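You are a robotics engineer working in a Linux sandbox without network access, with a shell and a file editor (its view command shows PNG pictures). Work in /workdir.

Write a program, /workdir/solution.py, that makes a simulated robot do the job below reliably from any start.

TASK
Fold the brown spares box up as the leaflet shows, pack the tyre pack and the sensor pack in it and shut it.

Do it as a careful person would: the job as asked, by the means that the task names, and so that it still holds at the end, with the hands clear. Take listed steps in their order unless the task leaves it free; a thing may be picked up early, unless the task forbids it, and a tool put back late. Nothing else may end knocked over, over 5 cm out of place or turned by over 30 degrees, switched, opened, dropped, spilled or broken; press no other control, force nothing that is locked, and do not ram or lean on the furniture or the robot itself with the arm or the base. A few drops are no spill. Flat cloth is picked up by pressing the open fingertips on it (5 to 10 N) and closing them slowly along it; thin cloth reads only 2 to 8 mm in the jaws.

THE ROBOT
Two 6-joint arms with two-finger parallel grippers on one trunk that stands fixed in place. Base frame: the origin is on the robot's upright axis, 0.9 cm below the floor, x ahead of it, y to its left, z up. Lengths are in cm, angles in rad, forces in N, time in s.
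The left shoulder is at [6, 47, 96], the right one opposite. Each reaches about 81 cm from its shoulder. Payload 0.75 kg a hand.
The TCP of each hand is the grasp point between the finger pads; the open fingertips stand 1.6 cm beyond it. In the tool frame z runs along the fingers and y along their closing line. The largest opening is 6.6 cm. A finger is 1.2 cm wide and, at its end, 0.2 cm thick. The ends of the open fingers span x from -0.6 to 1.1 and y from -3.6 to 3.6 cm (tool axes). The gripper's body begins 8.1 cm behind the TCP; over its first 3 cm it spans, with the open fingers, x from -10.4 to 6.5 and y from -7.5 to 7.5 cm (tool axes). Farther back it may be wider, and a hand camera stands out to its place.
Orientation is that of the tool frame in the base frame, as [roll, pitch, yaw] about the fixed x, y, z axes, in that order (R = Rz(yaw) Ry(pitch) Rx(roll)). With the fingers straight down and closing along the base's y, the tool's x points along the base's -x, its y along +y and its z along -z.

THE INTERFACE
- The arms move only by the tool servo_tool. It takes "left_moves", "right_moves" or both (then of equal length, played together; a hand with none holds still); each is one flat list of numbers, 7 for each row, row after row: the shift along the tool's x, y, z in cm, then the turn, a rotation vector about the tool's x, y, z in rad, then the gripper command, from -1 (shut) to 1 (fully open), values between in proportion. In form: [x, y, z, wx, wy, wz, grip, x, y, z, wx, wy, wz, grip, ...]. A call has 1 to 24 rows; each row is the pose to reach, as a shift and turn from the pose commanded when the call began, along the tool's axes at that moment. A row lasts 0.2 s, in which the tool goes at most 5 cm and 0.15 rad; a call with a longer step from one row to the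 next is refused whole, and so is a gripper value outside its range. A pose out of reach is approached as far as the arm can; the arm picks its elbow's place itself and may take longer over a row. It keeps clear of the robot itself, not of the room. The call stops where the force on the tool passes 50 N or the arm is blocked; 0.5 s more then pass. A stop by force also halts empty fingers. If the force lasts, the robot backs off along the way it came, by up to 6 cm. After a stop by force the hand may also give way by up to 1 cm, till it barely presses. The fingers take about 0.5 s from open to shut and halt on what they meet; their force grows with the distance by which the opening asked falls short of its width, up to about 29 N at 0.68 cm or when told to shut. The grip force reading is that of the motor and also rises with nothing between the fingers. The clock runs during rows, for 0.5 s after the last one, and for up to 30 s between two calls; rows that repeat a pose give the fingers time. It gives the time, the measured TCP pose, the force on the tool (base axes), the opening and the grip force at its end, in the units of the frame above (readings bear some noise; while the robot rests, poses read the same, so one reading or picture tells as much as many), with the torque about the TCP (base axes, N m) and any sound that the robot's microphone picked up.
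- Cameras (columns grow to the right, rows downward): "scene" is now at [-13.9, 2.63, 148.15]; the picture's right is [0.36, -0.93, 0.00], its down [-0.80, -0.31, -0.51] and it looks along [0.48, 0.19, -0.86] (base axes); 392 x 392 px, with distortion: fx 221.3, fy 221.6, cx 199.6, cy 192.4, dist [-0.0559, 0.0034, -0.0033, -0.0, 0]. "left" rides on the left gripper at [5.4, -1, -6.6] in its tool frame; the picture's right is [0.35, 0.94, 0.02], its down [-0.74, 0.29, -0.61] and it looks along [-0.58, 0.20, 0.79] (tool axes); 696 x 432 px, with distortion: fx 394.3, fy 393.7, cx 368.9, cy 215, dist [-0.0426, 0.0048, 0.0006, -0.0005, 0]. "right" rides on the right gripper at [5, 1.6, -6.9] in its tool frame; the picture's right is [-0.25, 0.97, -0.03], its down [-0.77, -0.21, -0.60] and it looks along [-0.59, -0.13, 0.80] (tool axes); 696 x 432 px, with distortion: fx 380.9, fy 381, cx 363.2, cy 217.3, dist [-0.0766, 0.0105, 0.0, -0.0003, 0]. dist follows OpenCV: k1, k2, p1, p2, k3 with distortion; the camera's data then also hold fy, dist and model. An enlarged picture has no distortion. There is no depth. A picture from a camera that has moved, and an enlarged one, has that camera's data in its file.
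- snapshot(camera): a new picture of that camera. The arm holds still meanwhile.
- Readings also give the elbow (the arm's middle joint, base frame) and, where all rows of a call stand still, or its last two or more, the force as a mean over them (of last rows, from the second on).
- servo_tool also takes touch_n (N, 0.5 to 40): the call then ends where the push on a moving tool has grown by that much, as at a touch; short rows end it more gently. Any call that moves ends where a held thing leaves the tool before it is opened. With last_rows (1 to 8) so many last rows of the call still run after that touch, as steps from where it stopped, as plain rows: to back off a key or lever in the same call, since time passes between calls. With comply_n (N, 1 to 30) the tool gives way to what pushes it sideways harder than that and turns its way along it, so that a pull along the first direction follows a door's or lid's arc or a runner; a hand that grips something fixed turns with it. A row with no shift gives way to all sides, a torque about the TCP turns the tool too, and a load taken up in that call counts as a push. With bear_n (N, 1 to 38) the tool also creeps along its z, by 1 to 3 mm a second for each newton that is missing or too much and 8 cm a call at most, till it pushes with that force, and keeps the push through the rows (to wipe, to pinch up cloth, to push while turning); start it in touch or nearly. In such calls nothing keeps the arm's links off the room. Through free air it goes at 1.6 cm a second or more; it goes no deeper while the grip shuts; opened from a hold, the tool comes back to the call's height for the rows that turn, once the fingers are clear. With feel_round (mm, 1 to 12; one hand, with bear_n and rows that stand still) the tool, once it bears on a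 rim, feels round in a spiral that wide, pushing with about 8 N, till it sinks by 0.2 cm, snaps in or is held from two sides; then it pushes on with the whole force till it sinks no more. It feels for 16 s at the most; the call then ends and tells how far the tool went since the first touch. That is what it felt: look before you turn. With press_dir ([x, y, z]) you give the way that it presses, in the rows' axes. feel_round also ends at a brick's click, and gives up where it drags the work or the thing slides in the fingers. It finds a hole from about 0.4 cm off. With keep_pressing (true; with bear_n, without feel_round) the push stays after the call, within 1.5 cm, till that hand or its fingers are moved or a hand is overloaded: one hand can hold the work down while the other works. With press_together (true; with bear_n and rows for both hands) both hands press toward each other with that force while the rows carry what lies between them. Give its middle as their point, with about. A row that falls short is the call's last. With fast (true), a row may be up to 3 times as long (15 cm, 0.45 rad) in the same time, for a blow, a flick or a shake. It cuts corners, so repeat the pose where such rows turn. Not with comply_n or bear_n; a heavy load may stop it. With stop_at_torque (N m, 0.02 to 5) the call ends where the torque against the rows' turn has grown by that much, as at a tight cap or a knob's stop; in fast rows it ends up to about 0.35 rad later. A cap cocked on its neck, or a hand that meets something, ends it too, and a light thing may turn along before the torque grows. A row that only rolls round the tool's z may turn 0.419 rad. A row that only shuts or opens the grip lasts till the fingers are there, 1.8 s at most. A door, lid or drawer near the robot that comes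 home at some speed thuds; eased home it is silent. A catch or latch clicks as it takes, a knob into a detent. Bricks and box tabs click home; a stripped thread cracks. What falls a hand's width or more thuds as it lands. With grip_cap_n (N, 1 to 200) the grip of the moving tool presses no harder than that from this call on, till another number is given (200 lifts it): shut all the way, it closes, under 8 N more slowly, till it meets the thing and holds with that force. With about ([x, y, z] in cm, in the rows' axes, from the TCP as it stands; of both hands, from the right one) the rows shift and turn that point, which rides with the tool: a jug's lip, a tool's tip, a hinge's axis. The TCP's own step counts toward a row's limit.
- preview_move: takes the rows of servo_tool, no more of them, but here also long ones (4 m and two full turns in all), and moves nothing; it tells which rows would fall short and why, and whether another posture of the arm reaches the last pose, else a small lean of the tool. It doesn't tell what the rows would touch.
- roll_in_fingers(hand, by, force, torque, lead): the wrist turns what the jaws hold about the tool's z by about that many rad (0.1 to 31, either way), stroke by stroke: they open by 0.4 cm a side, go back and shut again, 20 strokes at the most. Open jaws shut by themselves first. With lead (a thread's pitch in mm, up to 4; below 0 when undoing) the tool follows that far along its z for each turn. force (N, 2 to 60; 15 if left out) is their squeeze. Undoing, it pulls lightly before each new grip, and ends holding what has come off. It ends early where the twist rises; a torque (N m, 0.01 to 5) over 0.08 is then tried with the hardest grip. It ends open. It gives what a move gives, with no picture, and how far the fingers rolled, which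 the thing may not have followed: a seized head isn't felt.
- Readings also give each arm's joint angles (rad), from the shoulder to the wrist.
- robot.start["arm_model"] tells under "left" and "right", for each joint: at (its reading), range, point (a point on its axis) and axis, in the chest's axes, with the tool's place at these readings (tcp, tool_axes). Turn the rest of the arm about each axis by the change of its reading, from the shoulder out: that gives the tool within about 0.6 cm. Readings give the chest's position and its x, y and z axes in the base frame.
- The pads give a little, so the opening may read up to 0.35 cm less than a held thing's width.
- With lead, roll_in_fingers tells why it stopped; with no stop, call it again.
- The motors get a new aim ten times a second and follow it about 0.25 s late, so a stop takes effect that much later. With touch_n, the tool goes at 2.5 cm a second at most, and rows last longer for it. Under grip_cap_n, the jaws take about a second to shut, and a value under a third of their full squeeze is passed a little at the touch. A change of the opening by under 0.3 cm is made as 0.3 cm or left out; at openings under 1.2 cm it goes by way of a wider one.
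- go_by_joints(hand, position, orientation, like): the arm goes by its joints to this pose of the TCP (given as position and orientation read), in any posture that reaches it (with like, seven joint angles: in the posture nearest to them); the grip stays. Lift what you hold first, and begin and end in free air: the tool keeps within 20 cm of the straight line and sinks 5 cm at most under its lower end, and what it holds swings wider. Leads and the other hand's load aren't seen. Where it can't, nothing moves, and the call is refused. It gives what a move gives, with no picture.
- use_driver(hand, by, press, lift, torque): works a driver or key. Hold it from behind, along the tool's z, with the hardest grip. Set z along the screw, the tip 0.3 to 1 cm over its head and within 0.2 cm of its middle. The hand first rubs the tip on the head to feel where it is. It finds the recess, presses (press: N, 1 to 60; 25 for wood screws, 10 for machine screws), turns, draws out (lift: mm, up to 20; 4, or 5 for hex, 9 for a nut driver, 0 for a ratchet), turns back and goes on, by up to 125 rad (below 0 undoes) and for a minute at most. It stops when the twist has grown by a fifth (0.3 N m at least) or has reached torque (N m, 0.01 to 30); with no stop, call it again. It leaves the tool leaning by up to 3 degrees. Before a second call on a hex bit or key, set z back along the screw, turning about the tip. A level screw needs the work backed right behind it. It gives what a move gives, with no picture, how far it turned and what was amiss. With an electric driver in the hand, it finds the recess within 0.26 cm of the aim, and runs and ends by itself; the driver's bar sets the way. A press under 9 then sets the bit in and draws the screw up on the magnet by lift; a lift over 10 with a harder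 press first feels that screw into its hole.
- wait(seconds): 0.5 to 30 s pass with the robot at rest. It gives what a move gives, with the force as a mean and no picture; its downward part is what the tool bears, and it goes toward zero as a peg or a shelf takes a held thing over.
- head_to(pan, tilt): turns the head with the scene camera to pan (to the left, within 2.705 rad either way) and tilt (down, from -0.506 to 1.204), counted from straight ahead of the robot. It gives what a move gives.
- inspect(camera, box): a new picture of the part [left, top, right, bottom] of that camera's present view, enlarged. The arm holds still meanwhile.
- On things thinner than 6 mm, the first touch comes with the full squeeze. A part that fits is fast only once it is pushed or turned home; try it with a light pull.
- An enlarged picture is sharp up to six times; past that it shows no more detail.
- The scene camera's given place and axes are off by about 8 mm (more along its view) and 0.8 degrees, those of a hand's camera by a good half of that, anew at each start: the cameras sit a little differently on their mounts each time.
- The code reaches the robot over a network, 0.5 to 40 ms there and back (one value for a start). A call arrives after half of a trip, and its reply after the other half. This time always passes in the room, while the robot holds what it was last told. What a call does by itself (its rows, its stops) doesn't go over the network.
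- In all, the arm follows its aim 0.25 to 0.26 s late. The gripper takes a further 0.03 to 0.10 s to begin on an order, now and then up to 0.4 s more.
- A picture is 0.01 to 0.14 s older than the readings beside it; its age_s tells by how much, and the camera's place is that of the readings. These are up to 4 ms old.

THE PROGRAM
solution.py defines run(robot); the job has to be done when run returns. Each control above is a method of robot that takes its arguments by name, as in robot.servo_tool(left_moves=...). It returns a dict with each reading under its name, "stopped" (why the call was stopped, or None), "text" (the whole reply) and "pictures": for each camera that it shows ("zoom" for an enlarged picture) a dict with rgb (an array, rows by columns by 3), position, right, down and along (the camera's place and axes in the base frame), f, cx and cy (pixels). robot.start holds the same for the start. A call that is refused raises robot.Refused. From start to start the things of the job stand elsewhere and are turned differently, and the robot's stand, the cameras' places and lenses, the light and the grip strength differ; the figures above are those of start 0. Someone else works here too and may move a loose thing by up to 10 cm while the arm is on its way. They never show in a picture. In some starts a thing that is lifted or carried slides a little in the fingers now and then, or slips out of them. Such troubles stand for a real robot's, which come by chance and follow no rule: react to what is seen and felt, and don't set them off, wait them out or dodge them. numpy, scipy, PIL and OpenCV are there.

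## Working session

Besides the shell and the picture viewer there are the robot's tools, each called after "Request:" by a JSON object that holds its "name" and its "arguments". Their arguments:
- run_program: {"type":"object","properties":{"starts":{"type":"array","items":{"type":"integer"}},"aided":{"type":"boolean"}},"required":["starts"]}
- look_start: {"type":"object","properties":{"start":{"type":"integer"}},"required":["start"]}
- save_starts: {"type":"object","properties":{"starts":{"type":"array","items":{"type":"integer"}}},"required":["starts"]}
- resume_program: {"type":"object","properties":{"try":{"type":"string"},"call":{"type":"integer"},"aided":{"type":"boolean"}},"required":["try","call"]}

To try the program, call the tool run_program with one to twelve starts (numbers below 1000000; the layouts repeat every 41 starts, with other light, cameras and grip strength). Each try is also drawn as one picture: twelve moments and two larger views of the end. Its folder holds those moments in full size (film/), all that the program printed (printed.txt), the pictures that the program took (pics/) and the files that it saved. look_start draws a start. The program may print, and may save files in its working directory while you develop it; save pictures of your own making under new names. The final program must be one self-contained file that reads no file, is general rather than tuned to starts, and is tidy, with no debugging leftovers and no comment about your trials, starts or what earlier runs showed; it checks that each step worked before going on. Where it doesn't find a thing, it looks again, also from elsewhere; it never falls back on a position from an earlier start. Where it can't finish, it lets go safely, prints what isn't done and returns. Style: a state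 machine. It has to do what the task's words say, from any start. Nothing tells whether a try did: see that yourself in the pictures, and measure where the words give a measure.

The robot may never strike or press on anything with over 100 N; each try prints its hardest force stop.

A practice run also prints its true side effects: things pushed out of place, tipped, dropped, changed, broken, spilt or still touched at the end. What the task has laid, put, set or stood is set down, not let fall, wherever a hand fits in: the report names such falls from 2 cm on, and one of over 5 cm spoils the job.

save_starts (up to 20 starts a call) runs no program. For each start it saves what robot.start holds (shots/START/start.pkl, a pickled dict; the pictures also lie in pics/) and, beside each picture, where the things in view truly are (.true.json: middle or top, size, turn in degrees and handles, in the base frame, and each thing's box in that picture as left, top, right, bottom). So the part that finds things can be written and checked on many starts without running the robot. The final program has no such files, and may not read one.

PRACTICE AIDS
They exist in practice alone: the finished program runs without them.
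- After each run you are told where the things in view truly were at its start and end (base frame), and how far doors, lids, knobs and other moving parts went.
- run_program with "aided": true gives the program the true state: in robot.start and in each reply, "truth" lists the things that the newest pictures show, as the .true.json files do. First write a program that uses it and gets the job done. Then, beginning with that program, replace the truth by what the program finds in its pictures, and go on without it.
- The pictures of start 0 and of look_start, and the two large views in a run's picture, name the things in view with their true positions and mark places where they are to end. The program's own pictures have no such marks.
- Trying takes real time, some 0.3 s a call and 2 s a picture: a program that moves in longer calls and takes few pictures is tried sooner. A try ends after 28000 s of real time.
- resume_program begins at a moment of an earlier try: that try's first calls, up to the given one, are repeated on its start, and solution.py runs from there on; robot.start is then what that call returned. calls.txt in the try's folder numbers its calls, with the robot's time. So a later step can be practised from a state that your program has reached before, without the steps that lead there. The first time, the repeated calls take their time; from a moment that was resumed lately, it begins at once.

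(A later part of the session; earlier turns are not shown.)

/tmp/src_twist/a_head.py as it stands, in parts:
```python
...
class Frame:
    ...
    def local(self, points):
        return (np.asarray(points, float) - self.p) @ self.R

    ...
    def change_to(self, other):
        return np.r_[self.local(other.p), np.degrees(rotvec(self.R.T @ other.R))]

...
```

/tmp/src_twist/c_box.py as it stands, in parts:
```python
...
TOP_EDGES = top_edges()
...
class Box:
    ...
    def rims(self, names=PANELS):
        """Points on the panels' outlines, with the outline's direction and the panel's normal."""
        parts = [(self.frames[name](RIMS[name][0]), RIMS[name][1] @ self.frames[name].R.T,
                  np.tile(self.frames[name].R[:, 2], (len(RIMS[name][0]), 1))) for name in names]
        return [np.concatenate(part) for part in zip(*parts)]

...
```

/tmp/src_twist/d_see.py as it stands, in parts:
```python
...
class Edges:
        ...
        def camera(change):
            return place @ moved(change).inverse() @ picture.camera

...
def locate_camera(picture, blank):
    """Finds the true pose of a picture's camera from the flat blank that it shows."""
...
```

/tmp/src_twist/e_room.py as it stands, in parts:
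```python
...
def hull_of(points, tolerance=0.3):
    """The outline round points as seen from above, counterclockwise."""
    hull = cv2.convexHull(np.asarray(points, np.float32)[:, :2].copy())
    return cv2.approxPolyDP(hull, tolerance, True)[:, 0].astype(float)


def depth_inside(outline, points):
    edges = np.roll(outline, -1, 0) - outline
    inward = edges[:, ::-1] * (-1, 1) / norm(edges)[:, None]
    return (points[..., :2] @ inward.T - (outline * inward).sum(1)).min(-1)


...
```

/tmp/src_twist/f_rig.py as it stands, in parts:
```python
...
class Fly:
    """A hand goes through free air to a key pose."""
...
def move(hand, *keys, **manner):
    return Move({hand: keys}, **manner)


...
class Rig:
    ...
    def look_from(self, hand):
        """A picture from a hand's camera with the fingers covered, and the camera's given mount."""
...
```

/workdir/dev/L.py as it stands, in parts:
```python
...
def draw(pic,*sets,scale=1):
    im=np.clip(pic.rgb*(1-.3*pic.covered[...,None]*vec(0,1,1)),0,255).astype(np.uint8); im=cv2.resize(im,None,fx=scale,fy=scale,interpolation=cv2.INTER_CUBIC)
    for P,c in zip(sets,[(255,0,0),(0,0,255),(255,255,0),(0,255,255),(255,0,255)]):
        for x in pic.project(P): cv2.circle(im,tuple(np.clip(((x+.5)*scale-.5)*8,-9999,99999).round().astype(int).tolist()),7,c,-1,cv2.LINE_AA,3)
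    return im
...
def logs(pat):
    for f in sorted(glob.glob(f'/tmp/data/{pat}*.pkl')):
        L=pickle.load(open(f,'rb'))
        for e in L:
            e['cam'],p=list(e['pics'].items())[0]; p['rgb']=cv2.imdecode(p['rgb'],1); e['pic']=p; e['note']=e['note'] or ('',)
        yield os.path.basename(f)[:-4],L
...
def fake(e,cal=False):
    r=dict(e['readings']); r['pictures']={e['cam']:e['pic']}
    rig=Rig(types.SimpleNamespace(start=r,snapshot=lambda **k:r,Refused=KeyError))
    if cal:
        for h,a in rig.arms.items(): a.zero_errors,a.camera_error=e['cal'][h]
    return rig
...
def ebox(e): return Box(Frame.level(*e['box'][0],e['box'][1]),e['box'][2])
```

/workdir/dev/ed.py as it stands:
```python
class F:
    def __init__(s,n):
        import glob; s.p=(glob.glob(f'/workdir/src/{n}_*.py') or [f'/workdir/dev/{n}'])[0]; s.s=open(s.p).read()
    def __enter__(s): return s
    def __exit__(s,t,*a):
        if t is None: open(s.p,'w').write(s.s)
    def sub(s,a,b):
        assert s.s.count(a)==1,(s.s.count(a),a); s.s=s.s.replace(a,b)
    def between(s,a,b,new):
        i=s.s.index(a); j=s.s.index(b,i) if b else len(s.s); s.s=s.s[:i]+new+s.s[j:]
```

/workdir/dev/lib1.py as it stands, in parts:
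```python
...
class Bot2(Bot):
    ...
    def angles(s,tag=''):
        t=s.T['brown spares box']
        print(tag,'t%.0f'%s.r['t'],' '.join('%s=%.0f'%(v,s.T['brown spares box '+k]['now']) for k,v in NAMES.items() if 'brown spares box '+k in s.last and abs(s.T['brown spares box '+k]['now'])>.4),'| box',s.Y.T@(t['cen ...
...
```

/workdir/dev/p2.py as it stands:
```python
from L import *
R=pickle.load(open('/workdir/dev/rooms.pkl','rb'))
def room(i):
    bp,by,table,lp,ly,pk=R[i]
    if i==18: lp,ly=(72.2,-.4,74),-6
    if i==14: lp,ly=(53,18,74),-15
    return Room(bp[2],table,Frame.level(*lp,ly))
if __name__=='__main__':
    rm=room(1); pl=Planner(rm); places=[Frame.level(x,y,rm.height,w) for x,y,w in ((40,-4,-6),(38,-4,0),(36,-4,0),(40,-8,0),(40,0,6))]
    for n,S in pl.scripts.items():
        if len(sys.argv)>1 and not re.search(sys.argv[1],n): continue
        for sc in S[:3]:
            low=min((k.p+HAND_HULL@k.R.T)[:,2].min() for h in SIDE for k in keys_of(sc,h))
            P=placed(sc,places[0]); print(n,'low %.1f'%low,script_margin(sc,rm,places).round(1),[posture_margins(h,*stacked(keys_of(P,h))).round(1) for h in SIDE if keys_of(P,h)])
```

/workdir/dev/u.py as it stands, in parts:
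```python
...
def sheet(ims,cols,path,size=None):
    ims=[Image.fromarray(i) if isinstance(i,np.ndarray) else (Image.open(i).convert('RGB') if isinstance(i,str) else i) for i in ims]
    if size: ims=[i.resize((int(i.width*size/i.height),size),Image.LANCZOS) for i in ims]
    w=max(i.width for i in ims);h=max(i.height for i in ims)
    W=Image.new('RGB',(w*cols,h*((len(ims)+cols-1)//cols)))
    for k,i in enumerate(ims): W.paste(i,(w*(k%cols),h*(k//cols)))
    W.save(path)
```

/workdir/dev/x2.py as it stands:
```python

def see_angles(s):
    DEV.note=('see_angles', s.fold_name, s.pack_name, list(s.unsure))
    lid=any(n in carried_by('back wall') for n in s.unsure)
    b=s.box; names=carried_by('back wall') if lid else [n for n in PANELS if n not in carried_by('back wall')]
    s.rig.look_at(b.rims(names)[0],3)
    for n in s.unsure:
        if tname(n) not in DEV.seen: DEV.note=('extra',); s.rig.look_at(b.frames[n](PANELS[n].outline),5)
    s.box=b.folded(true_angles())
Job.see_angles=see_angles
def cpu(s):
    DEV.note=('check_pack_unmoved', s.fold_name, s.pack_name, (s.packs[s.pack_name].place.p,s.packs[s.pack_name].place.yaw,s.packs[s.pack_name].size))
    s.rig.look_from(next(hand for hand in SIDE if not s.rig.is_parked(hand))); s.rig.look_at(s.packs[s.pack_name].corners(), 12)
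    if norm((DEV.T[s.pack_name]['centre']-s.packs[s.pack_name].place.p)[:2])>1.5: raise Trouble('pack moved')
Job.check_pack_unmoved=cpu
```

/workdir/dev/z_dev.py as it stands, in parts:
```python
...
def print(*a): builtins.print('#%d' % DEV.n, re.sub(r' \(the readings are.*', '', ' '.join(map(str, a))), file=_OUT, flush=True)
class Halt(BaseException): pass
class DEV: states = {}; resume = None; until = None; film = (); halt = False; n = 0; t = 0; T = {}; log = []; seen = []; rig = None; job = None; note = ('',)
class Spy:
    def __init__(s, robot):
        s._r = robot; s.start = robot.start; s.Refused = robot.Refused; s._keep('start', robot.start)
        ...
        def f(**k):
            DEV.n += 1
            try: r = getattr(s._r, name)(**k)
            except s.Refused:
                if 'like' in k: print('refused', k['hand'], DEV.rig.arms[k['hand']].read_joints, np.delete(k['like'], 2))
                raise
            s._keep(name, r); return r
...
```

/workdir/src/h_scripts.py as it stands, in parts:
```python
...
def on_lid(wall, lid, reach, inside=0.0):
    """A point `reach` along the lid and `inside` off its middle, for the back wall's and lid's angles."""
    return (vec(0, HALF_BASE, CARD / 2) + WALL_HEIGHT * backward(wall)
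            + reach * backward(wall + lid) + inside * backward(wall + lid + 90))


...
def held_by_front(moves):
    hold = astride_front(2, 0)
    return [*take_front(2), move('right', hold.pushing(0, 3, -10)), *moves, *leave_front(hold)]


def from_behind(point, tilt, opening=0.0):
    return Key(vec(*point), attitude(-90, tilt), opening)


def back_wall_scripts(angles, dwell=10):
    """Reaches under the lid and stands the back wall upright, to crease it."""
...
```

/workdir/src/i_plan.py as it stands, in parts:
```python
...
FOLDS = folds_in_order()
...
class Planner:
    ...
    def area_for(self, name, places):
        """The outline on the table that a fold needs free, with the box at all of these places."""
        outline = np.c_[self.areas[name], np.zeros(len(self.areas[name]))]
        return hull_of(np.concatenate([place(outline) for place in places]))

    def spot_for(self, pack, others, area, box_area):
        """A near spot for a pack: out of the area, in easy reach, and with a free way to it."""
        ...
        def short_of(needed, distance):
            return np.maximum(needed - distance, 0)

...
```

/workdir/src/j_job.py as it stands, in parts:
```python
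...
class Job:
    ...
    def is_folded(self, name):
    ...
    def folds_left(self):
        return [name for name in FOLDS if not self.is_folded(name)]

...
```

View /tmp/a.png

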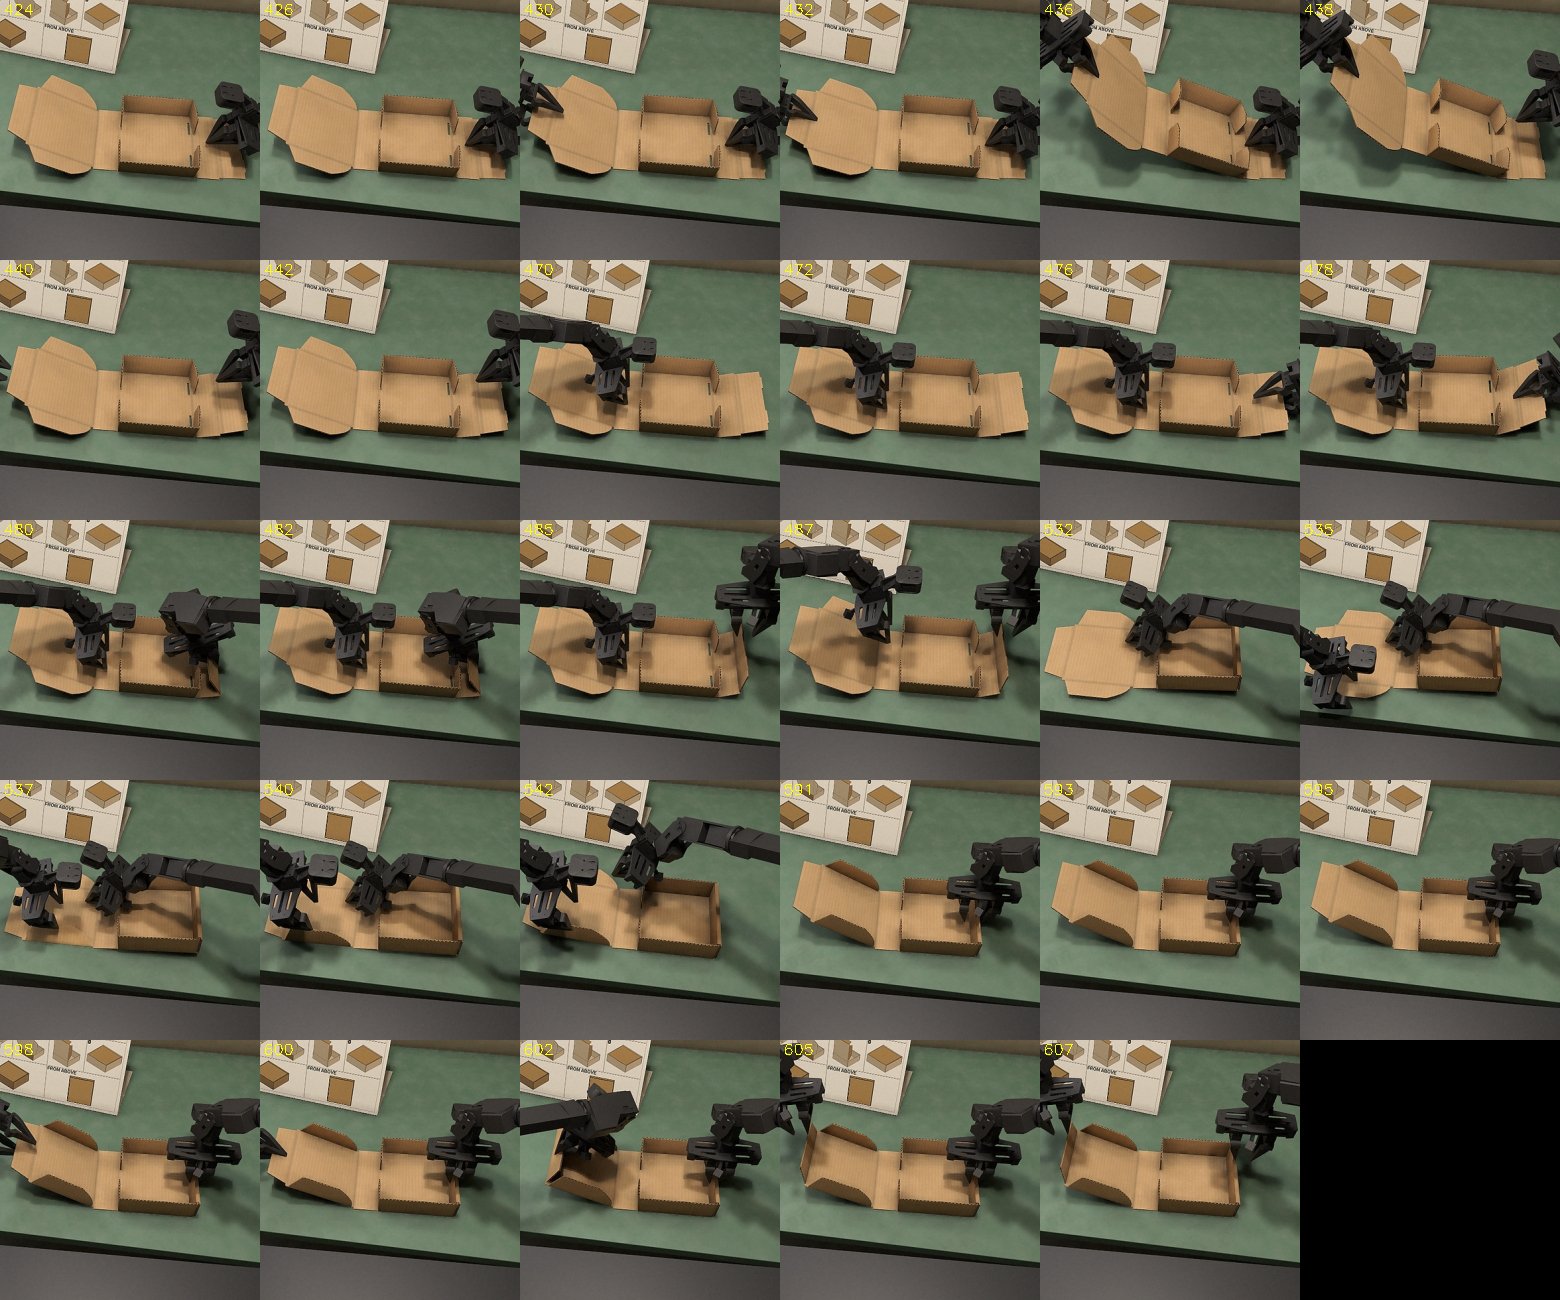

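```bash
cd /workdir/dev; cat > /tmp/e.py <<'E'
import sys; sys.path.insert(0,'/workdir/dev')
from ed import F
with F('h') as f:
    f.between('def back_wall_scripts','def shut_scripts','''def back_wall_scripts(angles, dwell=15):
    """Reaches under the lid and stands the back wall upright, to crease it."""
    def under(wall, bend, reach, tilt):
        return from_behind(on_lid(wall, min(angles['lid'], 35) + bend, reach, -0.4), tilt)

    way_up = [under(*station) for station in (
        (0, 0, 12, 60), (5, 10, 9, 70), (18, 18, 5.5, 76), (35, 18, 3, 72), (55, 14, 1.5, 68),
        (75, 8, 0.3, 66))]
    yield held_by_front([
        Fly('left', from_behind((0, 40, 17), 40)),
        move('left', from_behind((0, 37, 8), 45), from_behind((0, 33, 2), 52), stride=2.5),
        move('left', *way_up, from_behind((0, 8.7, 4.6), 65), stride=2, swing=7, dwell=dwell),
        move('left', from_behind((0, 12, 4.6), 68), from_behind((0, 23, 8.5), 85),
             from_behind((0, 31, 12), 70), from_behind((0, 33, 20), 45), stride=2, swing=7)])


''')
with F('i') as f:
    f.between('    def area_for','    def spot_for','''    def area_for(self, names, places):
        """The outline on the table that these folds need free, with the box at all of these places."""
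        outline = np.pad(np.concatenate([self.areas[name] for name in names]), ((0, 0), (0, 1)))
        return hull_of(np.concatenate([place(outline) for place in places]))

''')
    f.sub("def spot_for(self, pack, others, area, box_area):","def spot_for(self, pack, others, area, later_area, box_area):")
    f.sub("out of the area,","out of the areas,")
    f.sub("""                + 3 * short_of(5, depth_inside(room.table""","""                + 0.4 * short_of(4, -depth_inside(later_area, corners).max(1))
                + 3 * short_of(5, depth_inside(room.table""")
    f.sub("{f'{side} wing': 93, 'lid': 7}","{f'{side} wing': 94, 'lid': 8}")
    f.sub("{'flap': 58, 'lid': 12}","{'flap': 57, 'lid': 24}")
    f.sub("{'back wall': 45}","{'back wall': 45, 'lid': 26}")
with F('j') as f:
    f.sub("area_for(self.fold_name, way_between","area_for([self.fold_name], way_between")
    f.sub("self.planner.area_for(self.fold_name, [self.box.place]))","self.planner.area_for(self.folds_left(), [self.goal]),\n                                     hull_of(self.box.rims()[0]))")
    f.between("LID_NEEDED =","\n","NEED_RAISED_LID = ['far side lift', 'near side lift', 'front wall lift', 'flap', 'back wall']")
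    f.between("        if name == 'lid':","        return {'front'","")
    f.sub("        return {'front'","        return {'lid': True,\n                'front'")
    f.sub("""        return [name for name in FOLDS if not self.is_folded(name)]
""","""        folds = [name for name in FOLDS if not self.is_folded(name)]
        lid_is_low = self.box.angles['back wall'] + self.box.angles['lid'] < 14
        return ['lid', *folds] if lid_is_low and folds[0] in NEED_RAISED_LID else folds
""")
    f.sub("angles['back wall'] > 34","angles['back wall'] > 30")
E
python3 /tmp/e.py; python3 p2.py 'back wall'; ./rs - - "DEV.halt=True; DEV.until=lambda s:s.tries[s.fold_name]>2" x2.py
```

```text
back wall low 1.7 [7.2 7.9 7.7 8.1 6.9] [array([6.9, 7.2]), array([11. , -4.2])]
```

Request:
{"name": "run_program", "arguments": {"starts": [0,2,3,4,5,6], "aided": true}}

```text
start 0: the program ran to its end; ended at 123 s after 100 calls; force stops 0; side effects: none; picture: runs/080_start0/film.png
truly, at the start (base frame, cm): brown spares box middle [38.1, 27.9, 75.1], turned 22.0 degrees; tyre pack middle [37.5, -6.9, 75.9], turned -103.0 degrees; brown spares box inside top [38.0, 28.0, 75.2], turned 22.0 degrees; sensor pack middle [55.8, 6.5, 75.9], turned 43.0 degrees; brown spares box right back ear middle [44.4, 42.5, 75.1], turned to 0.0 degrees (shut 90.0, open 0.0); brown spares box right side middle [48.6, 32.1, 75.1], turned to -0.0 degrees (shut 90.0, open 0.0); brown spares box back wall middle [33.8, 38.4, 75.1], turned to -0.0 degrees (shut 90.0, open 0.0); brown spares box right lid wing middle [39.2, 52.5, 75.1], turned to 0.0 degrees (shut 90.0, open 0.0); brown spares box lid middle [29.8, 48.4, 75.1], turned to 0.0 degrees (shut 90.0, open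 0.0); brown spares box right front ear middle [52.7, 21.6, 75.1], turned to -0.0 degrees (shut 90.0, open 0.0); brown spares box left back ear middle [23.4, 34.1, 75.1], turned to 0.0 degrees (shut 90.0, open 0.0); brown spares box front wall middle [42.3, 17.3, 75.1], turned to -0.0 degrees (shut 90.0, open 0.0); brown spares box left side middle [27.6, 23.6, 75.1], turned to 0.0 degrees (shut 90.0, open 0.0); brown spares box wall top middle [43.4, 14.6, 75.1], turned to -0.0 degrees (shut 90.0, open 0.0); brown spares box left lid wing middle [20.2, 44.9, 75.1], turned to 0.0 degrees (shut 90.0, open 0.0); brown spares box lid flap middle [26.0, 58.0, 75.1], turned to 0.0 degrees (shut 90.0, open 0.0)
truly, at the end (base frame, cm): brown spares box middle [38.1, 27.9, 75.1], turned 22.0 degrees; tyre pack middle [58.9, -23.7, 75.9], turned -127.0 degrees; brown spares box inside top [38.0, 28.0, 75.2], turned 22.0 degrees; sensor pack middle [55.8, 6.5, 75.9], turned 43.0 degrees; brown spares box lid middle [29.8, 48.4, 75.1], turned to 0.0 degrees (shut 90.0, open 0.0); brown spares box right lid wing middle [39.2, 52.5, 75.1], turned to 0.0 degrees (shut 90.0, open 0.0); brown spares box lid flap middle [26.0, 58.0, 75.1], turned to 0.0 degrees (shut 90.0, open 0.0); brown spares box back wall middle [33.8, 38.4, 75.1], turned to -0.0 degrees (shut 90.0, open 0.0); brown spares box left lid wing middle [20.2, 44.9, 75.1], turned to 0.0 degrees (shut 90.0, open 0.0); brown spares box right back ear middle [44.4, 42.5, 75.1], turned to 0.0 degrees (shut 90.0, open 0.0); brown spares box left back ear middle [23.4, 34.1, 75.1], turned to 0.0 degrees (shut 90.0, open 0.0); brown spares box right side middle [48.6, 32.1, 75.1], turned to -0.0 degrees (shut 90.0, open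 0.0); brown spares box left side middle [27.6, 23.6, 75.1], turned to 0.0 degrees (shut 90.0, open 0.0); brown spares box front wall middle [42.3, 17.3, 75.1], turned to -0.0 degrees (shut 90.0, open 0.0); brown spares box right front ear middle [52.7, 21.6, 75.1], turned to -0.0 degrees (shut 90.0, open 0.0); brown spares box left front ear middle [31.8, 13.2, 75.1], turned to -0.0 degrees (shut 90.0, open 0.0)
truly, parts that move: brown spares box right back ear turns from 90 (shut) to 0 (open) degrees: 0 at the start, 0 to 0 on the way, 0 at the end; brown spares box right side turns from 90 (shut) to 0 (open) degrees: -0 at the start, -0 to -0 on the way, -0 at the end; brown spares box back wall turns from 90 (shut) to 0 (open) degrees: -0 at the start, -0 to -0 on the way, -0 at the end; brown spares box right lid wing turns from 90 (shut) to 0 (open) degrees: 0 at the start, 0 to 0 on the way, 0 at the end; brown spares box lid turns from 90 (shut) to 0 (open) degrees: 0 at the start, 0 to 0 on the way, 0 at the end; brown spares box right front ear turns from 90 (shut) to 0 (open) degrees: -0 at the start, -0 to -0 on the way, -0 at the end; brown spares box left back ear turns from 90 (shut) to 0 (open) degrees: 0 at the start, 0 to 0 on the way, 0 at the end; brown spares box front wall turns from 90 (shut) to 0 (open) degrees: -0 at the start, -0 to -0 on the way, -0 at the end

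start 2: the program ran to its end; ended at 361 s after 298 calls; force stops 0; side effects: none; picture: runs/080_start2/film.png
truly, at the start (base frame, cm): brown spares box middle [30.7, 18.8, 75.0], turned 6.0 degrees; tyre pack middle [48.1, -8.4, 75.7], turned 109.0 degrees; brown spares box inside top [30.7, 18.9, 75.2], turned 6.0 degrees; sensor pack middle [36.5, -4.9, 75.8], turned 66.0 degrees; brown spares box inner wall middle [32.5, 1.6, 75.0], turned to -0.0 degrees (shut 90.0, open 0.0); brown spares box wall top middle [32.2, 4.5, 75.0], turned to -0.0 degrees (shut 90.0, open 0.0); brown spares box front wall middle [31.9, 7.5, 75.0], turned to -0.0 degrees (shut 90.0, open 0.0); brown spares box right back ear middle [40.8, 31.1, 75.0], turned to 0.0 degrees (shut 90.0, open 0.0); spares box leaflet middle [60.7, 25.9, 88.1], turned -86.0 degrees; brown spares box right lid wing middle [38.6, 42.2, 75.0], turned to 0.0 degrees (shut 90.0, open 0.0); brown spares box right front ear middle [43.1, 8.7, 75.0], turned to -0.0 degrees (shut 90.0, open 0.0); brown spares box back wall middle [29.6, 30.0, 75.0], turned to -0.0 degrees (shut 90.0, open 0.0); brown spares box left front ear middle [20.7, 6.4, 75.0], turned to -0.0 degrees (shut 90.0, open 0.0); brown spares box lid middle [28.4, 40.8, 75.0], turned to 0.0 degrees (shut 90.0, open 0.0); brown spares box right side middle [42.0, 19.9, 75.0], turned to -0.0 degrees (shut 90.0, open 0.0); brown spares box lid flap middle [27.4, 51.0, 75.0], turned to 0.0 degrees (shut 90.0, open 0.0)
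truly, at the end (base frame, cm): brown spares box middle [34.4, -15.7, 75.0], turned 6.0 degrees; tyre pack middle [62.3, -2.6, 75.7], turned 84.0 degrees; brown spares box inside top [34.4, -15.5, 75.2], turned 6.0 degrees; sensor pack middle [61.3, -11.5, 75.8], turned 106.0 degrees; brown spares box inner wall middle [36.2, -32.9, 75.0], turned to -0.0 degrees (shut 90.0, open 0.0); brown spares box wall top middle [35.9, -29.9, 75.0], turned to 0.0 degrees (shut 90.0, open 0.0); brown spares box left front ear middle [24.3, -28.1, 75.0], turned to 0.0 degrees (shut 90.0, open 0.0); brown spares box front wall middle [35.6, -27.0, 75.0], turned to 0.0 degrees (shut 90.0, open 0.0); brown spares box right front ear middle [46.8, -25.7, 75.0], turned to 0.0 degrees (shut 90.0, open 0.0); spares box leaflet middle [60.7, 25.9, 88.1], turned -86.0 degrees; brown spares box lid flap middle [31.0, 16.6, 75.0], turned to 0.0 degrees (shut 90.0, open 0.0); brown spares box left side middle [23.1, -16.9, 75.0], turned to 0.0 degrees (shut 90.0, open 0.0)
truly, parts that move: brown spares box inner wall turns from 90 (shut) to 0 (open) degrees: -0 at the start, -0 to -0 on the way, -0 at the end; brown spares box wall top turns from 90 (shut) to 0 (open) degrees: -0 at the start, -0 to -0 on the way, 0 at the end; brown spares box front wall turns from 90 (shut) to 0 (open) degrees: -0 at the start, -0 to 0.1 on the way, 0 at the end; brown spares box right back ear turns from 90 (shut) to 0 (open) degrees: 0 at the start, 0 to 0 on the way, 0 at the end; brown spares box right lid wing turns from 90 (shut) to 0 (open) degrees: 0 at the start, 0 to 0 on the way, 0 at the end; brown spares box right front ear turns from 90 (shut) to 0 (open) degrees: -0 at the start, -0 to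 -0 on the way, 0 at the end; brown spares box back wall turns from 90 (shut) to 0 (open) degrees: -0 at the start, -0 to -0 on the way, -0 at the end; brown spares box left front ear turns from 90 (shut) to 0 (open) degrees: -0 at the start, -0 to -0 on the way, 0 at the end

start 3: the program ran to its end; ended at 103 s after 80 calls; force stops 0; side effects: none; picture: runs/080_start3/film.png
truly, at the start (base frame, cm): brown spares box middle [42.1, 2.9, 75.0], turned -10.0 degrees; tyre pack middle [34.6, -28.0, 75.7], turned -159.0 degrees; brown spares box inside top [42.1, 3.0, 75.2], turned -10.0 degrees; sensor pack middle [57.8, -31.5, 75.8], turned 72.0 degrees; brown spares box left side middle [30.9, 4.8, 75.0], turned to -0.0 degrees (shut 90.0, open 0.0); brown spares box left back ear middle [32.9, 15.9, 75.0], turned to 0.0 degrees (shut 90.0, open 0.0); brown spares box left front ear middle [29.0, -6.3, 75.0], turned to -0.0 degrees (shut 90.0, open 0.0); brown spares box back wall middle [44.1, 14.0, 75.0], turned to -0.0 degrees (shut 90.0, open 0.0); brown spares box front wall middle [40.1, -8.3, 75.0], turned to -0.0 degrees (shut 90.0, open 0.0); brown spares box inner wall middle [39.1, -14.1, 75.0], turned to -0.0 degrees (shut 90.0, open 0.0); brown spares box wall top middle [39.6, -11.2, 75.0], turned to -0.0 degrees (shut 90.0, open 0.0); brown spares box left lid wing middle [35.9, 26.8, 75.0], turned to 0.0 degrees (shut 90.0, open 0.0); brown spares box right front ear middle [51.2, -10.2, 75.0], turned to -0.0 degrees (shut 90.0, open 0.0); brown spares box right side middle [53.2, 0.9, 75.0], turned to -0.0 degrees (shut 90.0, open 0.0); brown spares box lid middle [46.0, 24.6, 75.0], turned to 0.0 degrees (shut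 90.0, open 0.0); brown spares box right back ear middle [55.2, 12.0, 75.0], turned to 0.0 degrees (shut 90.0, open 0.0)
truly, at the end (base frame, cm): brown spares box middle [42.1, 2.9, 75.0], turned -10.0 degrees; tyre pack middle [34.6, -28.0, 75.7], turned -159.0 degrees; brown spares box inside top [42.1, 3.0, 75.2], turned -10.0 degrees; sensor pack middle [57.8, -31.5, 75.8], turned 72.0 degrees; brown spares box lid flap middle [47.8, 34.8, 75.0], turned to 0.0 degrees (shut 90.0, open 0.0); brown spares box left lid wing middle [35.9, 26.8, 75.0], turned to 0.0 degrees (shut 90.0, open 0.0); brown spares box lid middle [46.0, 24.6, 75.0], turned to 0.0 degrees (shut 90.0, open 0.0); brown spares box left back ear middle [32.9, 15.9, 75.0], turned to 0.0 degrees (shut 90.0, open 0.0); brown spares box right lid wing middle [56.1, 23.2, 75.0], turned to 0.0 degrees (shut 90.0, open 0.0); brown spares box inner wall middle [39.1, -14.1, 75.0], turned to -0.0 degrees (shut 90.0, open 0.0)
truly, parts that move: brown spares box left side turns from 90 (shut) to 0 (open) degrees: -0 at the start, -0 to -0 on the way, -0 at the end; brown spares box left back ear turns from 90 (shut) to 0 (open) degrees: 0 at the start, 0 to 0 on the way, 0 at the end; brown spares box left front ear turns from 90 (shut) to 0 (open) degrees: -0 at the start, -0 to -0 on the way, -0 at the end; brown spares box back wall turns from 90 (shut) to 0 (open) degrees: -0 at the start, -0 to -0 on the way, -0 at the end; brown spares box front wall turns from 90 (shut) to 0 (open) degrees: -0 at the start, -0 to -0 on the way, -0 at the end; brown spares box inner wall turns from 90 (shut) to 0 (open) degrees: -0 at the start, -0 to -0 on the way, -0 at the end; brown spares box wall top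 turns from 90 (shut) to 0 (open) degrees: -0 at the start, -0 to -0 on the way, -0 at the end; brown spares box left lid wing turns from 90 (shut) to 0 (open) degrees: 0 at the start, 0 to 0 on the way, 0 at the end

start 4: the program ran to its end; ended at 385 s after 271 calls; force stops 0; side effects: spares box is still touched; picture: runs/080_start4/film.png
truly, at the start (base frame, cm): brown spares box middle [43.3, 7.8, 74.1], turned 16.0 degrees; tyre pack middle [51.6, -22.8, 74.8], turned 84.0 degrees; brown spares box inside top [43.2, 7.9, 74.2], turned 16.0 degrees; sensor pack middle [34.7, -28.2, 74.8], turned -169.0 degrees; brown spares box left side middle [32.4, 4.6, 74.1], turned to -0.0 degrees (shut 90.0, open 0.0); brown spares box left back ear middle [29.3, 15.4, 74.1], turned to 0.0 degrees (shut 90.0, open 0.0); brown spares box back wall middle [40.1, 18.7, 74.1], turned to -0.0 degrees (shut 90.0, open 0.0); brown spares box left front ear middle [35.6, -6.2, 74.1], turned to -0.0 degrees (shut 90.0, open 0.0); brown spares box front wall middle [46.4, -3.1, 74.1], turned to -0.0 degrees (shut 90.0, open 0.0); brown spares box left lid wing middle [27.2, 26.5, 74.1], turned to 0.0 degrees (shut 90.0, open 0.0); brown spares box wall top middle [47.3, -6.0, 74.1], turned to -0.0 degrees (shut 90.0, open 0.0); brown spares box lid middle [37.1, 29.0, 74.1], turned to 0.0 degrees (shut 90.0, open 0.0); brown spares box right side middle [54.2, 10.9, 74.1], turned to -0.0 degrees (shut 90.0, open 0.0); brown spares box right back ear middle [51.0, 21.7, 74.1], turned to 0.0 degrees (shut 90.0, open 0.0); brown spares box inner wall middle [48.1, -8.8, 74.1], turned to -0.0 degrees (shut 90.0, open 0.0); brown spares box right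 front ear middle [57.3, 0.1, 74.1], turned to -0.0 degrees (shut 90.0, open 0.0)
truly, at the end (base frame, cm): brown spares box middle [40.2, -9.7, 74.1], turned 0.0 degrees; tyre pack middle [52.3, -40.4, 74.8], turned 52.0 degrees; brown spares box inside top [40.2, -9.6, 74.2], turned 0.0 degrees; sensor pack middle [28.8, -39.4, 74.8], turned 157.0 degrees; brown spares box left side middle [29.3, -9.7, 75.5], turned to 31.6 degrees (shut 90.0, open 0.0); brown spares box back wall middle [40.2, 1.6, 74.1], turned to 0.0 degrees (shut 90.0, open 0.0); brown spares box left back ear middle [29.3, 1.5, 75.5], turned to 0.0 degrees (shut 90.0, open 0.0); brown spares box front wall middle [40.2, -21.1, 74.1], turned to 0.6 degrees (shut 90.0, open 0.0); brown spares box left front ear middle [29.3, -21.0, 75.5], turned to 0.2 degrees (shut 90.0, open 0.0); brown spares box right side middle [51.1, -9.8, 75.4], turned to 31.1 degrees (shut 90.0, open 0.0); brown spares box wall top middle [40.2, -24.1, 74.1], turned to -0.0 degrees (shut 90.0, open 0.0); brown spares box right back ear middle [51.1, 1.5, 75.4], turned to -0.0 degrees (shut 90.0, open 0.0); brown spares box inner wall middle [40.2, -27.0, 74.2], turned to -0.0 degrees (shut 90.0, open 0.0); brown spares box right front ear middle [51.1, -21.0, 75.4], turned to 0.2 degrees (shut 90.0, open 0.0); brown spares box lid middle [40.2, 11.5, 77.8], turned to 26.9 degrees (shut 90.0, open 0.0); brown spares box left lid wing middle [30.1, 11.5, 78.5], turned to 17.7 degrees (shut 90.0, open 0.0)
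truly, parts that move: brown spares box left side turns from 90 (shut) to 0 (open) degrees: -0 at the start, -0 to 59.1 on the way, 31.6 at the end; brown spares box left back ear turns from 90 (shut) to 0 (open) degrees: 0 at the start, 0 to 0 on the way, 0 at the end; brown spares box back wall turns from 90 (shut) to 0 (open) degrees: -0 at the start, -0.3 to 8 on the way, 0 at the end; brown spares box left front ear turns from 90 (shut) to 0 (open) degrees: -0 at the start, -0 to 0.2 on the way, 0.2 at the end; brown spares box front wall turns from 90 (shut) to 0 (open) degrees: -0 at the start, -0 to 2 on the way, 0.6 at the end; brown spares box left lid wing turns from 90 (shut) to 0 (open) degrees: 0 at the start, 0 to 35.6 on the way, 17.7 at the end; brown spares box wall top turns from 90 (shut) to 0 (open) degrees: -0 at the start, -0 to -0 on the way, -0 at the end; brown spares box lid turns from 90 (shut) to 0 (open) degrees: 0 at the start, 0 to 68.5 on the way, 26.9 at the end

start 5: the program ran to its end; ended at 893 s after 563 calls; force stops 0; side effects: spares box roll is still touched; picture: runs/080_start5/film.png
truly, at the start (base frame, cm): brown spares box middle [38.3, 27.9, 74.4], turned 14.0 degrees; tyre pack middle [55.2, -0.5, 75.1], turned -55.0 degrees; brown spares box inside top [38.2, 28.1, 74.6], turned 14.0 degrees; sensor pack middle [48.1, -4.3, 75.1], turned 80.0 degrees; brown spares box back wall middle [35.5, 38.9, 74.4], turned to -0.0 degrees (shut 90.0, open 0.0); brown spares box right back ear middle [46.5, 41.6, 74.4], turned to 0.0 degrees (shut 90.0, open 0.0); brown spares box right side middle [49.2, 30.6, 74.4], turned to -0.0 degrees (shut 90.0, open 0.0); brown spares box lid middle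 [32.9, 49.4, 74.4], turned to 0.0 degrees (shut 90.0, open 0.0); brown spares box right lid wing middle [42.8, 52.2, 74.4], turned to 0.0 degrees (shut 90.0, open 0.0); brown spares box left back ear middle [24.6, 36.1, 74.4], turned to 0.0 degrees (shut 90.0, open 0.0); brown spares box left side middle [27.3, 25.2, 74.4], turned to -0.0 degrees (shut 90.0, open 0.0); brown spares box inner wall middle [42.4, 11.2, 74.4], turned to -0.0 degrees (shut 90.0, open 0.0); brown spares box left lid wing middle [22.9, 47.3, 74.4], turned to 0.0 degrees (shut 90.0, open 0.0); brown spares box left front ear middle [30.0, 14.3, 74.4], turned to -0.0 degrees (shut 90.0, open 0.0); brown spares box front wall middle [41.0, 16.9, 74.4], turned to -0.0 degrees (shut 90.0, open 0.0); brown spares box wall top middle [41.7, 14.0, 74.4], turned to -0.0 degrees (shut 90.0, open 0.0)
truly, at the end (base frame, cm): brown spares box middle [42.6, -11.3, 74.4], turned 4.0 degrees; tyre pack middle [63.2, -25.0, 75.1], turned -58.0 degrees; brown spares box inside top [42.6, -11.1, 74.6], turned 4.0 degrees; sensor pack middle [61.9, -7.5, 75.1], turned 103.0 degrees; brown spares box inner wall middle [43.1, -19.2, 77.1], turned to 85.6 degrees (shut 90.0, open 0.0); brown spares box wall top middle [43.2, -19.5, 79.7], turned to 94.4 degrees (shut 90.0, open 0.0); brown spares box front wall middle [43.2, -19.9, 77.1], turned to 90.3 degrees (shut 90.0, open 0.0); brown spares box left front ear middle [37.5, -19.9, 77.1], turned to 90.2 degrees (shut 90.0, open 0.0); brown spares box right front ear middle [48.9, -19.2, 77.1], turned to 90.2 degrees (shut 90.0, open 0.0); brown spares box left side middle [34.0, -11.8, 77.1], turned to 89.8 degrees (shut 90.0, open 0.0); brown spares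 box left back ear middle [36.4, -3.0, 77.1], turned to 83.5 degrees (shut 90.0, open 0.0); brown spares box right side middle [51.3, -10.7, 77.1], turned to 89.8 degrees (shut 90.0, open 0.0); brown spares box back wall middle [41.9, 0.0, 74.4], turned to -0.0 degrees (shut 90.0, open 0.0); brown spares box right back ear middle [47.8, -2.6, 77.1], turned to 88.9 degrees (shut 90.0, open 0.0); brown spares box left lid wing middle [33.3, 10.3, 77.4], turned to 96.6 degrees (shut 90.0, open 0.0); brown spares box lid middle [41.2, 10.7, 75.4], turned to 6.6 degrees (shut 90.0, open 0.0)
truly, parts that move: brown spares box back wall turns from 90 (shut) to 0 (open) degrees: -0 at the start, -3.1 to 8.9 on the way, -0 at the end; brown spares box right back ear turns from 90 (shut) to 0 (open) degrees: 0 at the start, -21.9 to 150 on the way, 88.9 at the end; brown spares box right side turns from 90 (shut) to 0 (open) degrees: -0 at the start, -0 to 144.1 on the way, 89.8 at the end; brown spares box lid turns from 90 (shut) to 0 (open) degrees: 0 at the start, 0 to 69.1 on the way, 6.6 at the end; brown spares box right lid wing turns from 90 (shut) to 0 (open) degrees: 0 at the start, 0 to 161.1 on the way, 95.7 at the end; brown spares box left back ear turns from 90 (shut) to 0 (open) degrees: 0 at the start, -27.9 to 154.7 on the way, 83.5 at the end; brown spares box left side turns from 90 (shut) to 0 (open) degrees: -0 at the start, -0 to 146.7 on the way, 89.8 at the end; brown spares box inner wall turns from 90 (shut) to 0 (open) degrees: -0 at the start, -0 to 114.3 on the way, 85.6 at the end

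start 6: the program ran to its end; ended at 806 s after 514 calls; force stops 1, the hardest at 50 N; side effects: spares box front is still touched; spares box inner is still touched; spares box left back ear is still touched; picture: runs/080_start6/film.png
truly, at the start (base frame, cm): brown spares box middle [31.9, 16.6, 74.8], turned -5.0 degrees; tyre pack middle [42.4, -17.1, 75.6], turned -90.0 degrees; brown spares box inside top [32.0, 16.7, 74.9], turned -5.0 degrees; sensor pack middle [30.7, -13.5, 75.6], turned -113.0 degrees; brown spares box inner wall middle [30.4, -0.6, 74.8], turned to -0.0 degrees (shut 90.0, open 0.0); brown spares box wall top middle [30.6, 2.3, 74.8], turned to -0.0 degrees (shut 90.0, open 0.0); brown spares box front wall middle [30.9, 5.3, 74.8], turned to -0.0 degrees (shut 90.0, open 0.0); brown spares box right front ear middle [42.2, 4.3, 74.8], turned to -0.0 degrees (shut 90.0, open 0.0); brown spares box back wall middle [33.0, 27.8, 74.8], turned to -0.0 degrees (shut 90.0, open 0.0); brown spares box right side middle [43.2, 15.5, 74.8], turned to -0.0 degrees (shut 90.0, open 0.0); brown spares box right back ear middle [44.2, 26.7, 74.8], turned to 0.0 degrees (shut 90.0, open 0.0); brown spares box left side middle [20.7, 17.6, 74.8], turned to -0.0 degrees (shut 90.0, open 0.0); brown spares box left back ear middle [21.7, 28.8, 74.8], turned to 0.0 degrees (shut 90.0, open 0.0); brown spares box lid middle [34.0, 38.6, 74.8], turned to 0.0 degrees (shut 90.0, open 0.0); brown spares box right lid wing middle [44.2, 38.0, 74.8], turned to 0.0 degrees (shut 90.0, open 0.0); spares box leaflet middle [64.4, 26.1, 87.9], turned -96.0 degrees
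truly, at the end (base frame, cm): brown spares box middle [38.6, -6.8, 74.8], turned -1.0 degrees; tyre pack middle [50.9, -29.9, 75.6], turned -147.0 degrees; brown spares box inside top [38.6, -6.6, 74.9], turned -1.0 degrees; sensor pack middle [27.7, -37.9, 75.6], turned -106.0 degrees; brown spares box inner wall middle [38.5, -13.6, 78.2], turned to 81.2 degrees (shut 90.0, open 0.0); brown spares box wall top middle [38.5, -15.4, 80.2], turned to 66.3 degrees (shut 90.0, open 0.0); brown spares box front wall middle [38.5, -15.6, 77.5], turned to 87.3 degrees (shut 90.0, open 0.0); brown spares box right front ear middle [44.3, -15.2, 77.5], turned to 89.4 degrees (shut 90.0, open 0.0); brown spares box left front ear middle [32.8, -15.1, 77.5], turned to 89.4 degrees (shut 90.0, open 0.0); brown spares box left back ear middle [32.9, 2.0, 77.5], turned to 81.4 degrees (shut 90.0, open 0.0); brown spares box back wall middle [38.7, 4.5, 74.8], turned to -0.0 degrees (shut 90.0, open 0.0); brown spares box right back ear middle [44.4, 1.5, 77.5], turned to 89.2 degrees (shut 90.0, open 0.0); brown spares box left side middle [29.9, -6.7, 77.5], turned to 89.6 degrees (shut 90.0, open 0.0); brown spares box right side middle [47.3, -6.9, 77.5], turned to 88.3 degrees (shut 90.0, open 0.0); brown spares box lid middle [38.8, 14.4, 78.6], turned to 28.0 degrees (shut 90.0, open 0.0); brown spares box left lid wing middle [28.6, 14.5, 79.2], turned to 14.5 degrees (shut 90.0, open 0.0)
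truly, parts that move: brown spares box inner wall turns from 90 (shut) to 0 (open) degrees: -0 at the start, -0 to 113.5 on the way, 81.2 at the end; brown spares box wall top turns from 90 (shut) to 0 (open) degrees: -0 at the start, -0 to 100.1 on the way, 66.3 at the end; brown spares box front wall turns from 90 (shut) to 0 (open) degrees: -0 at the start, -0 to 90.6 on the way, 87.3 at the end; brown spares box right front ear turns from 90 (shut) to 0 (open) degrees: -0 at the start, -12.6 to 142.7 on the way, 89.4 at the end; brown spares box back wall turns from 90 (shut) to 0 (open) degrees: -0 at the start, -0.7 to 6.9 on the way, -0 at the end; brown spares box right side turns from 90 (shut) to 0 (open) degrees: -0 at the start, -0 to 140.7 on the way, 88.3 at the end; brown spares box right back ear turns from 90 (shut) to 0 (open) degrees: 0 at the start, -12.6 to 151.2 on the way, 89.2 at the end; brown spares box left side turns from 90 (shut) to 0 (open) degrees: -0 at the start, -0 to 153.8 on the way, 89.6 at the end
```

```bash
cd /workdir/dev; ./o 6 60 | sed 's/ERR\[[^]]*\]//'
```

```text
== 080_start0
#52 one view is left out: the blank is not clear in the picture
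#82 cal [ 0.    0.23 -0.1   0.7 ]
#82 leaflet [67. 21.] 10
#87 at 38.0 28.0 23 > clear t[38. -7.]
#99 > clear s[56.  7.]
#99 clear: the hands have no room for the next step
#100    
#100 sim 123 real 104 cpu 15
== 080_start2
#18 one view is left out: the blank is not clear in the picture
#32 one view is left out: the blank is not clear in the picture
#80 cal [-0.37 -0.21  0.2  -0.05]
#80 leaflet [51. 25.] 4
#85 at 30.4 18.5 6 > clear t[48. -9.]
#96 > clear s[36. -5.]
#107 > shift 34 -16 6
#120 at 34.4 -16.0 4  > shift 34 -16 6
#130 at 34.0 -15.7 6  > calibrate s[ 54. -13.]
#202 cal [-0.47 -0.06  0.26 -0.28]
#202 leaflet [51. 25.] 4
#205 > clear t[ 58. -25.]
#217 > clear s[ 54. -13.]
#226 > clear s[ 60. -13.]
#235 > clear s[ 61. -12.]
#244 > clear s[ 61. -12.]
#253 > clear s[ 61. -12.]
#262 > clear s[ 61. -12.]
#271 > clear s[ 61. -12.]
#280 > clear s[ 61. -12.]
#289 > clear s[ 61. -12.]
#298 > clear s[ 61. -12.]
#298 Stopped, because "clear" was tried too often. Not done: lid, far side lift, near side lift, far side, near side, near back ear, far back ear, near front ear, far front ear, front wall lift, front, roll, lock, near w
#298 sim 361 real 290 cpu 34
== 080_start3
#12 one view is left out: the blank is not clear in the picture
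#15 one view is left out: the blank is not clear in the picture
#48 one view is left out: the blank is not clear in the picture
#51 one view is left out: the blank is not clear in the picture
#54 one view is left out: the blank is not clear in the picture
#57 one view is left out: the blank is not clear in the picture
#60 one view is left out: the blank is not clear in the picture
#64 one view is left out: the blank is not clear in the picture
#68 one view is left out: the blank is not clear in the picture
#71 one view is left out: the blank is not clear in the picture
#74 one view is left out: the blank is not clear in the picture
#79 calibrate: the views of the blank disagree
#80    
#80 sim 103 real 79 cpu 8
== 080_start4
#72 one view is left out: the blank is not clear in the picture
#79 cal [ 0.09 -0.76 -0.   -0.92]
#79 leaflet [61. 27.] -2
#84 at 43.5 7.1 15 > shift 34 0 6
#96 at 35.0 -0.3 8  > calibrate False
#160 one view is left out: the blank is not clear in the picture
#166 one view is left out: the blank is not clear in the picture
#170 cal [ 0.22 -0.46 -0.08 -0.85]
#170 leaflet [60. 27.] -4
#173 > lid
#193 LID=31 at 35.5 -0.8 7  > far side lift
#212 fS=32 fW=16 LID=27  > clear s[ 35. -28.]
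#223 > clear t[ 51. -23.]
#234 > shift 41 -10 0
#246 at 40.9 -10.3 0 > near side lift
#266 nS=32 nW=18 at 40.6 -10.4 -1  > far side
#270 fold: the box has moved
#271     moved[-0.2  0.2  0.3] l d[-0.3 -0.3  0.2] F[ 2 -5 24]
#271 sim 385 real 325 cpu 32
== 080_start5
#79 cal [-0.45 -0.01  0.06  0.01]
#79 leaflet [66. 21.] 24
#84 at 37.9 27.8 14 > clear s[48. -4.]
#94 > clear t[55. -1.]
#106 > clear s[41.  2.]
#118 > clear s[51.  0.]
#129 > shift 40 -12 0
#142 at 41.3 -11.7 3  > clear s[ 58. -16.]
#151  > calibrate s[ 61. -16.]
#161 refused left [ 0.9   0.8   0.93  0.03  1.32 -0.81] [ 1.04  0.09  2.5  -2.83  0.59 -0.77]
#161 one view is left out: go_by_joints was refused: it found no way there; nothing moved
#224 cal [-0.37 -0.06 -0.05  0.04]
#224 leaflet [66. 21.] 24
#227 > lid
#248 LID=31 at 41.4 -12.5 2  > far side lift
#269 fS=31 fW=14 LID=28 at 41.7 -12.3 2  > near side lift
#289 nS=31 nW=17 at 41.2 -12.5 2  > clear s[ 60. -16.]
#300 > far side
#317 fS=86 fB=-9 fF=-9 at 40.8 -12.3 1  > near side
#333 nS=87 nB=-13 nF=-13 > near back ear
#350 nS=82 nB=92 LID=23  > far back ear
#367 fS=80 fB=89 > near front ear
#383 nF=86 > far front ear
#399 nB=90 fF=84 > front wall lift
#419 FW=21 at 41.0 -11.9 2 > front
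#437 FW=31 WT=57 > roll
#473 nS=88 fS=87 FW=52 WT=54 IW=61 > roll
#508 nF=90 fF=90 FW=90 WT=76 IW=102 LID=26 > lock
#516   MSG ['heard: click, click']
#523 WT=81 IW=98 > near wing
#540 nW=97 LID=11 at 40.9 -12.1 1 > far wing
#557 nB=84 fW=96 LID=5 at 41.5 -11.8 4 > near back ear
#562 fold: the box has moved
#563     WT=94 IW=86 BW=-0 moved[ 0.7  0.4 -0.2] l d[-0.2 -0.1  0. ] F[-6  6  4] r d[0.8 0.8 2. ] F[ 0 -2 41]
#563 sim 893 real 800 cpu 39
== 080_start6
#57 one view is left out: the blank is not clear in the picture
#80 cal [-0.55 -0.01  0.25  0.35]
#80 leaflet [55. 28.] -6
#85 at 31.4 16.6 -5 > clear t[ 42. -17.]
#96 > clear s[ 30. -13.]
#108 > shift 31 2 0
#120 at 31.6 1.7 -1 > calibrate s[ 39. -33.]
#126 one view is left out: the blank is not clear in the picture
#168 one view is left out: the blank is not clear in the picture
#175 one view is left out: the blank is not clear in the picture
#196 cal [-0.44  0.03  0.14  0.33]
#196 leaflet [55. 27.] -6
#199 > lid
#219 LID=31 at 32.0 1.0 -1 > far side lift
#238 fS=31 fW=16 LID=27 at 32.5 1.1 -1 > shift 39 12 -6
#250 at 39.3 12.6 -4 > near side lift
#268 nS=30 nW=15 > shift 35 10 -12
#280 at 34.6 9.8 -12 > far side
#297 fS=84 at 34.5 9.4 -17  > near side
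#313 nS=92 nB=-30 nF=-30 at 35.0 9.3 -16 > near back ear
#329 nS=87 nB=92 > far back ear
#345 fS=79 fB=90 at 35.1 9.0 -15  > clear t[ 47. -23.]
#356 > shift 38 -6 0
#368 at 37.7 -6.0 -1 > near front ear
#384 nF=85 > far front ear
#400 fF=84 > front wall lift
#419 FW=21 > clear s[ 39. -33.]
#430 > front
#448 FW=33 WT=57 > roll
#485 nS=90 fS=86 nB=89 FW=52 WT=53 IW=62 > roll
#513 fold: stopped in row 6 (left hand): the force on the tool passed its limit at 50 N
#514     fS=88 nB=81 nF=89 fF=89 FW=87 WT=66 IW=81 moved[ 0.1 -0.8 -0.3] l d[-0.4 -0.2  0.4] F[ 1 -1  2] r d[ 0.1  0.1 -0. ] F[-2 -3  3]
#514 sim 806 real 729 cpu 39
```

```bash
cd /workdir/dev; cat > /tmp/q.py <<'E'
import sys; sys.path.insert(0,'/workdir/dev')
from L import *
ims=[]
for name,Lg in logs(sys.argv[1]):
  for e in Lg:
    if e['cam'] in('left','right') and e['n'] in eval(sys.argv[2]):
        rig=fake(e,True); p,m=rig.look_from(e['cam']); b=ebox(e); c0=p.camera
        P0=c0.local(b.place(TOP_EDGES[0]))
        try: a=locate_camera(p,b)[0]
        except Trouble: a=0
        im=draw(p,p.camera(P0),b.place(TOP_EDGES[0])); cv2.putText(im,'%d %.2f'%(e['n'],a),(5,25),0,.8,(255,255,0),2); ims.append(cv2.resize(im,None,fx=.72,fy=.72,interpolation=cv2.INTER_AREA)); print(e['n'],round(a,2),c0.change_to(p.camera))
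sheet(ims,3,'/tmp/a.png')
E
python3 /tmp/q.py 080_start3 '[12,15,*range(46,76)]'; cp /tmp/q.py cv.py
```

```text
12 0.18 [ 1.55 10.38  2.51 13.89  0.76  0.66]
15 0.58 [ 0.5  -1.61 -0.38 -3.37  2.45 -1.38]
48 0.06 [ 5.5   3.6  -1.02  3.8   1.27 -5.9 ]
51 0.11 [ 1.51 -3.86 -1.26 -6.6  -1.8  -5.33]
54 0.42 [-1.44 -1.97  0.53  2.89  4.16 -3.27]
57 0.07 [ 0.07 -0.52 -0.78  0.61  6.46 -8.44]
60 0.1 [ 0.07 -0.29  1.86  3.29  3.99 -4.92]
64 0.06 [-0.79 -4.79  1.47 -3.77 -1.06 -3.31]
68 0.04 [-2.47 -4.44  1.8  -5.23  2.92 -6.05]
71 0.24 [ 0.04  0.91  1.83 -0.9   0.01 -5.89]
74 0.06 [-0.78 -0.47  2.    0.    3.53 -6.39]
```

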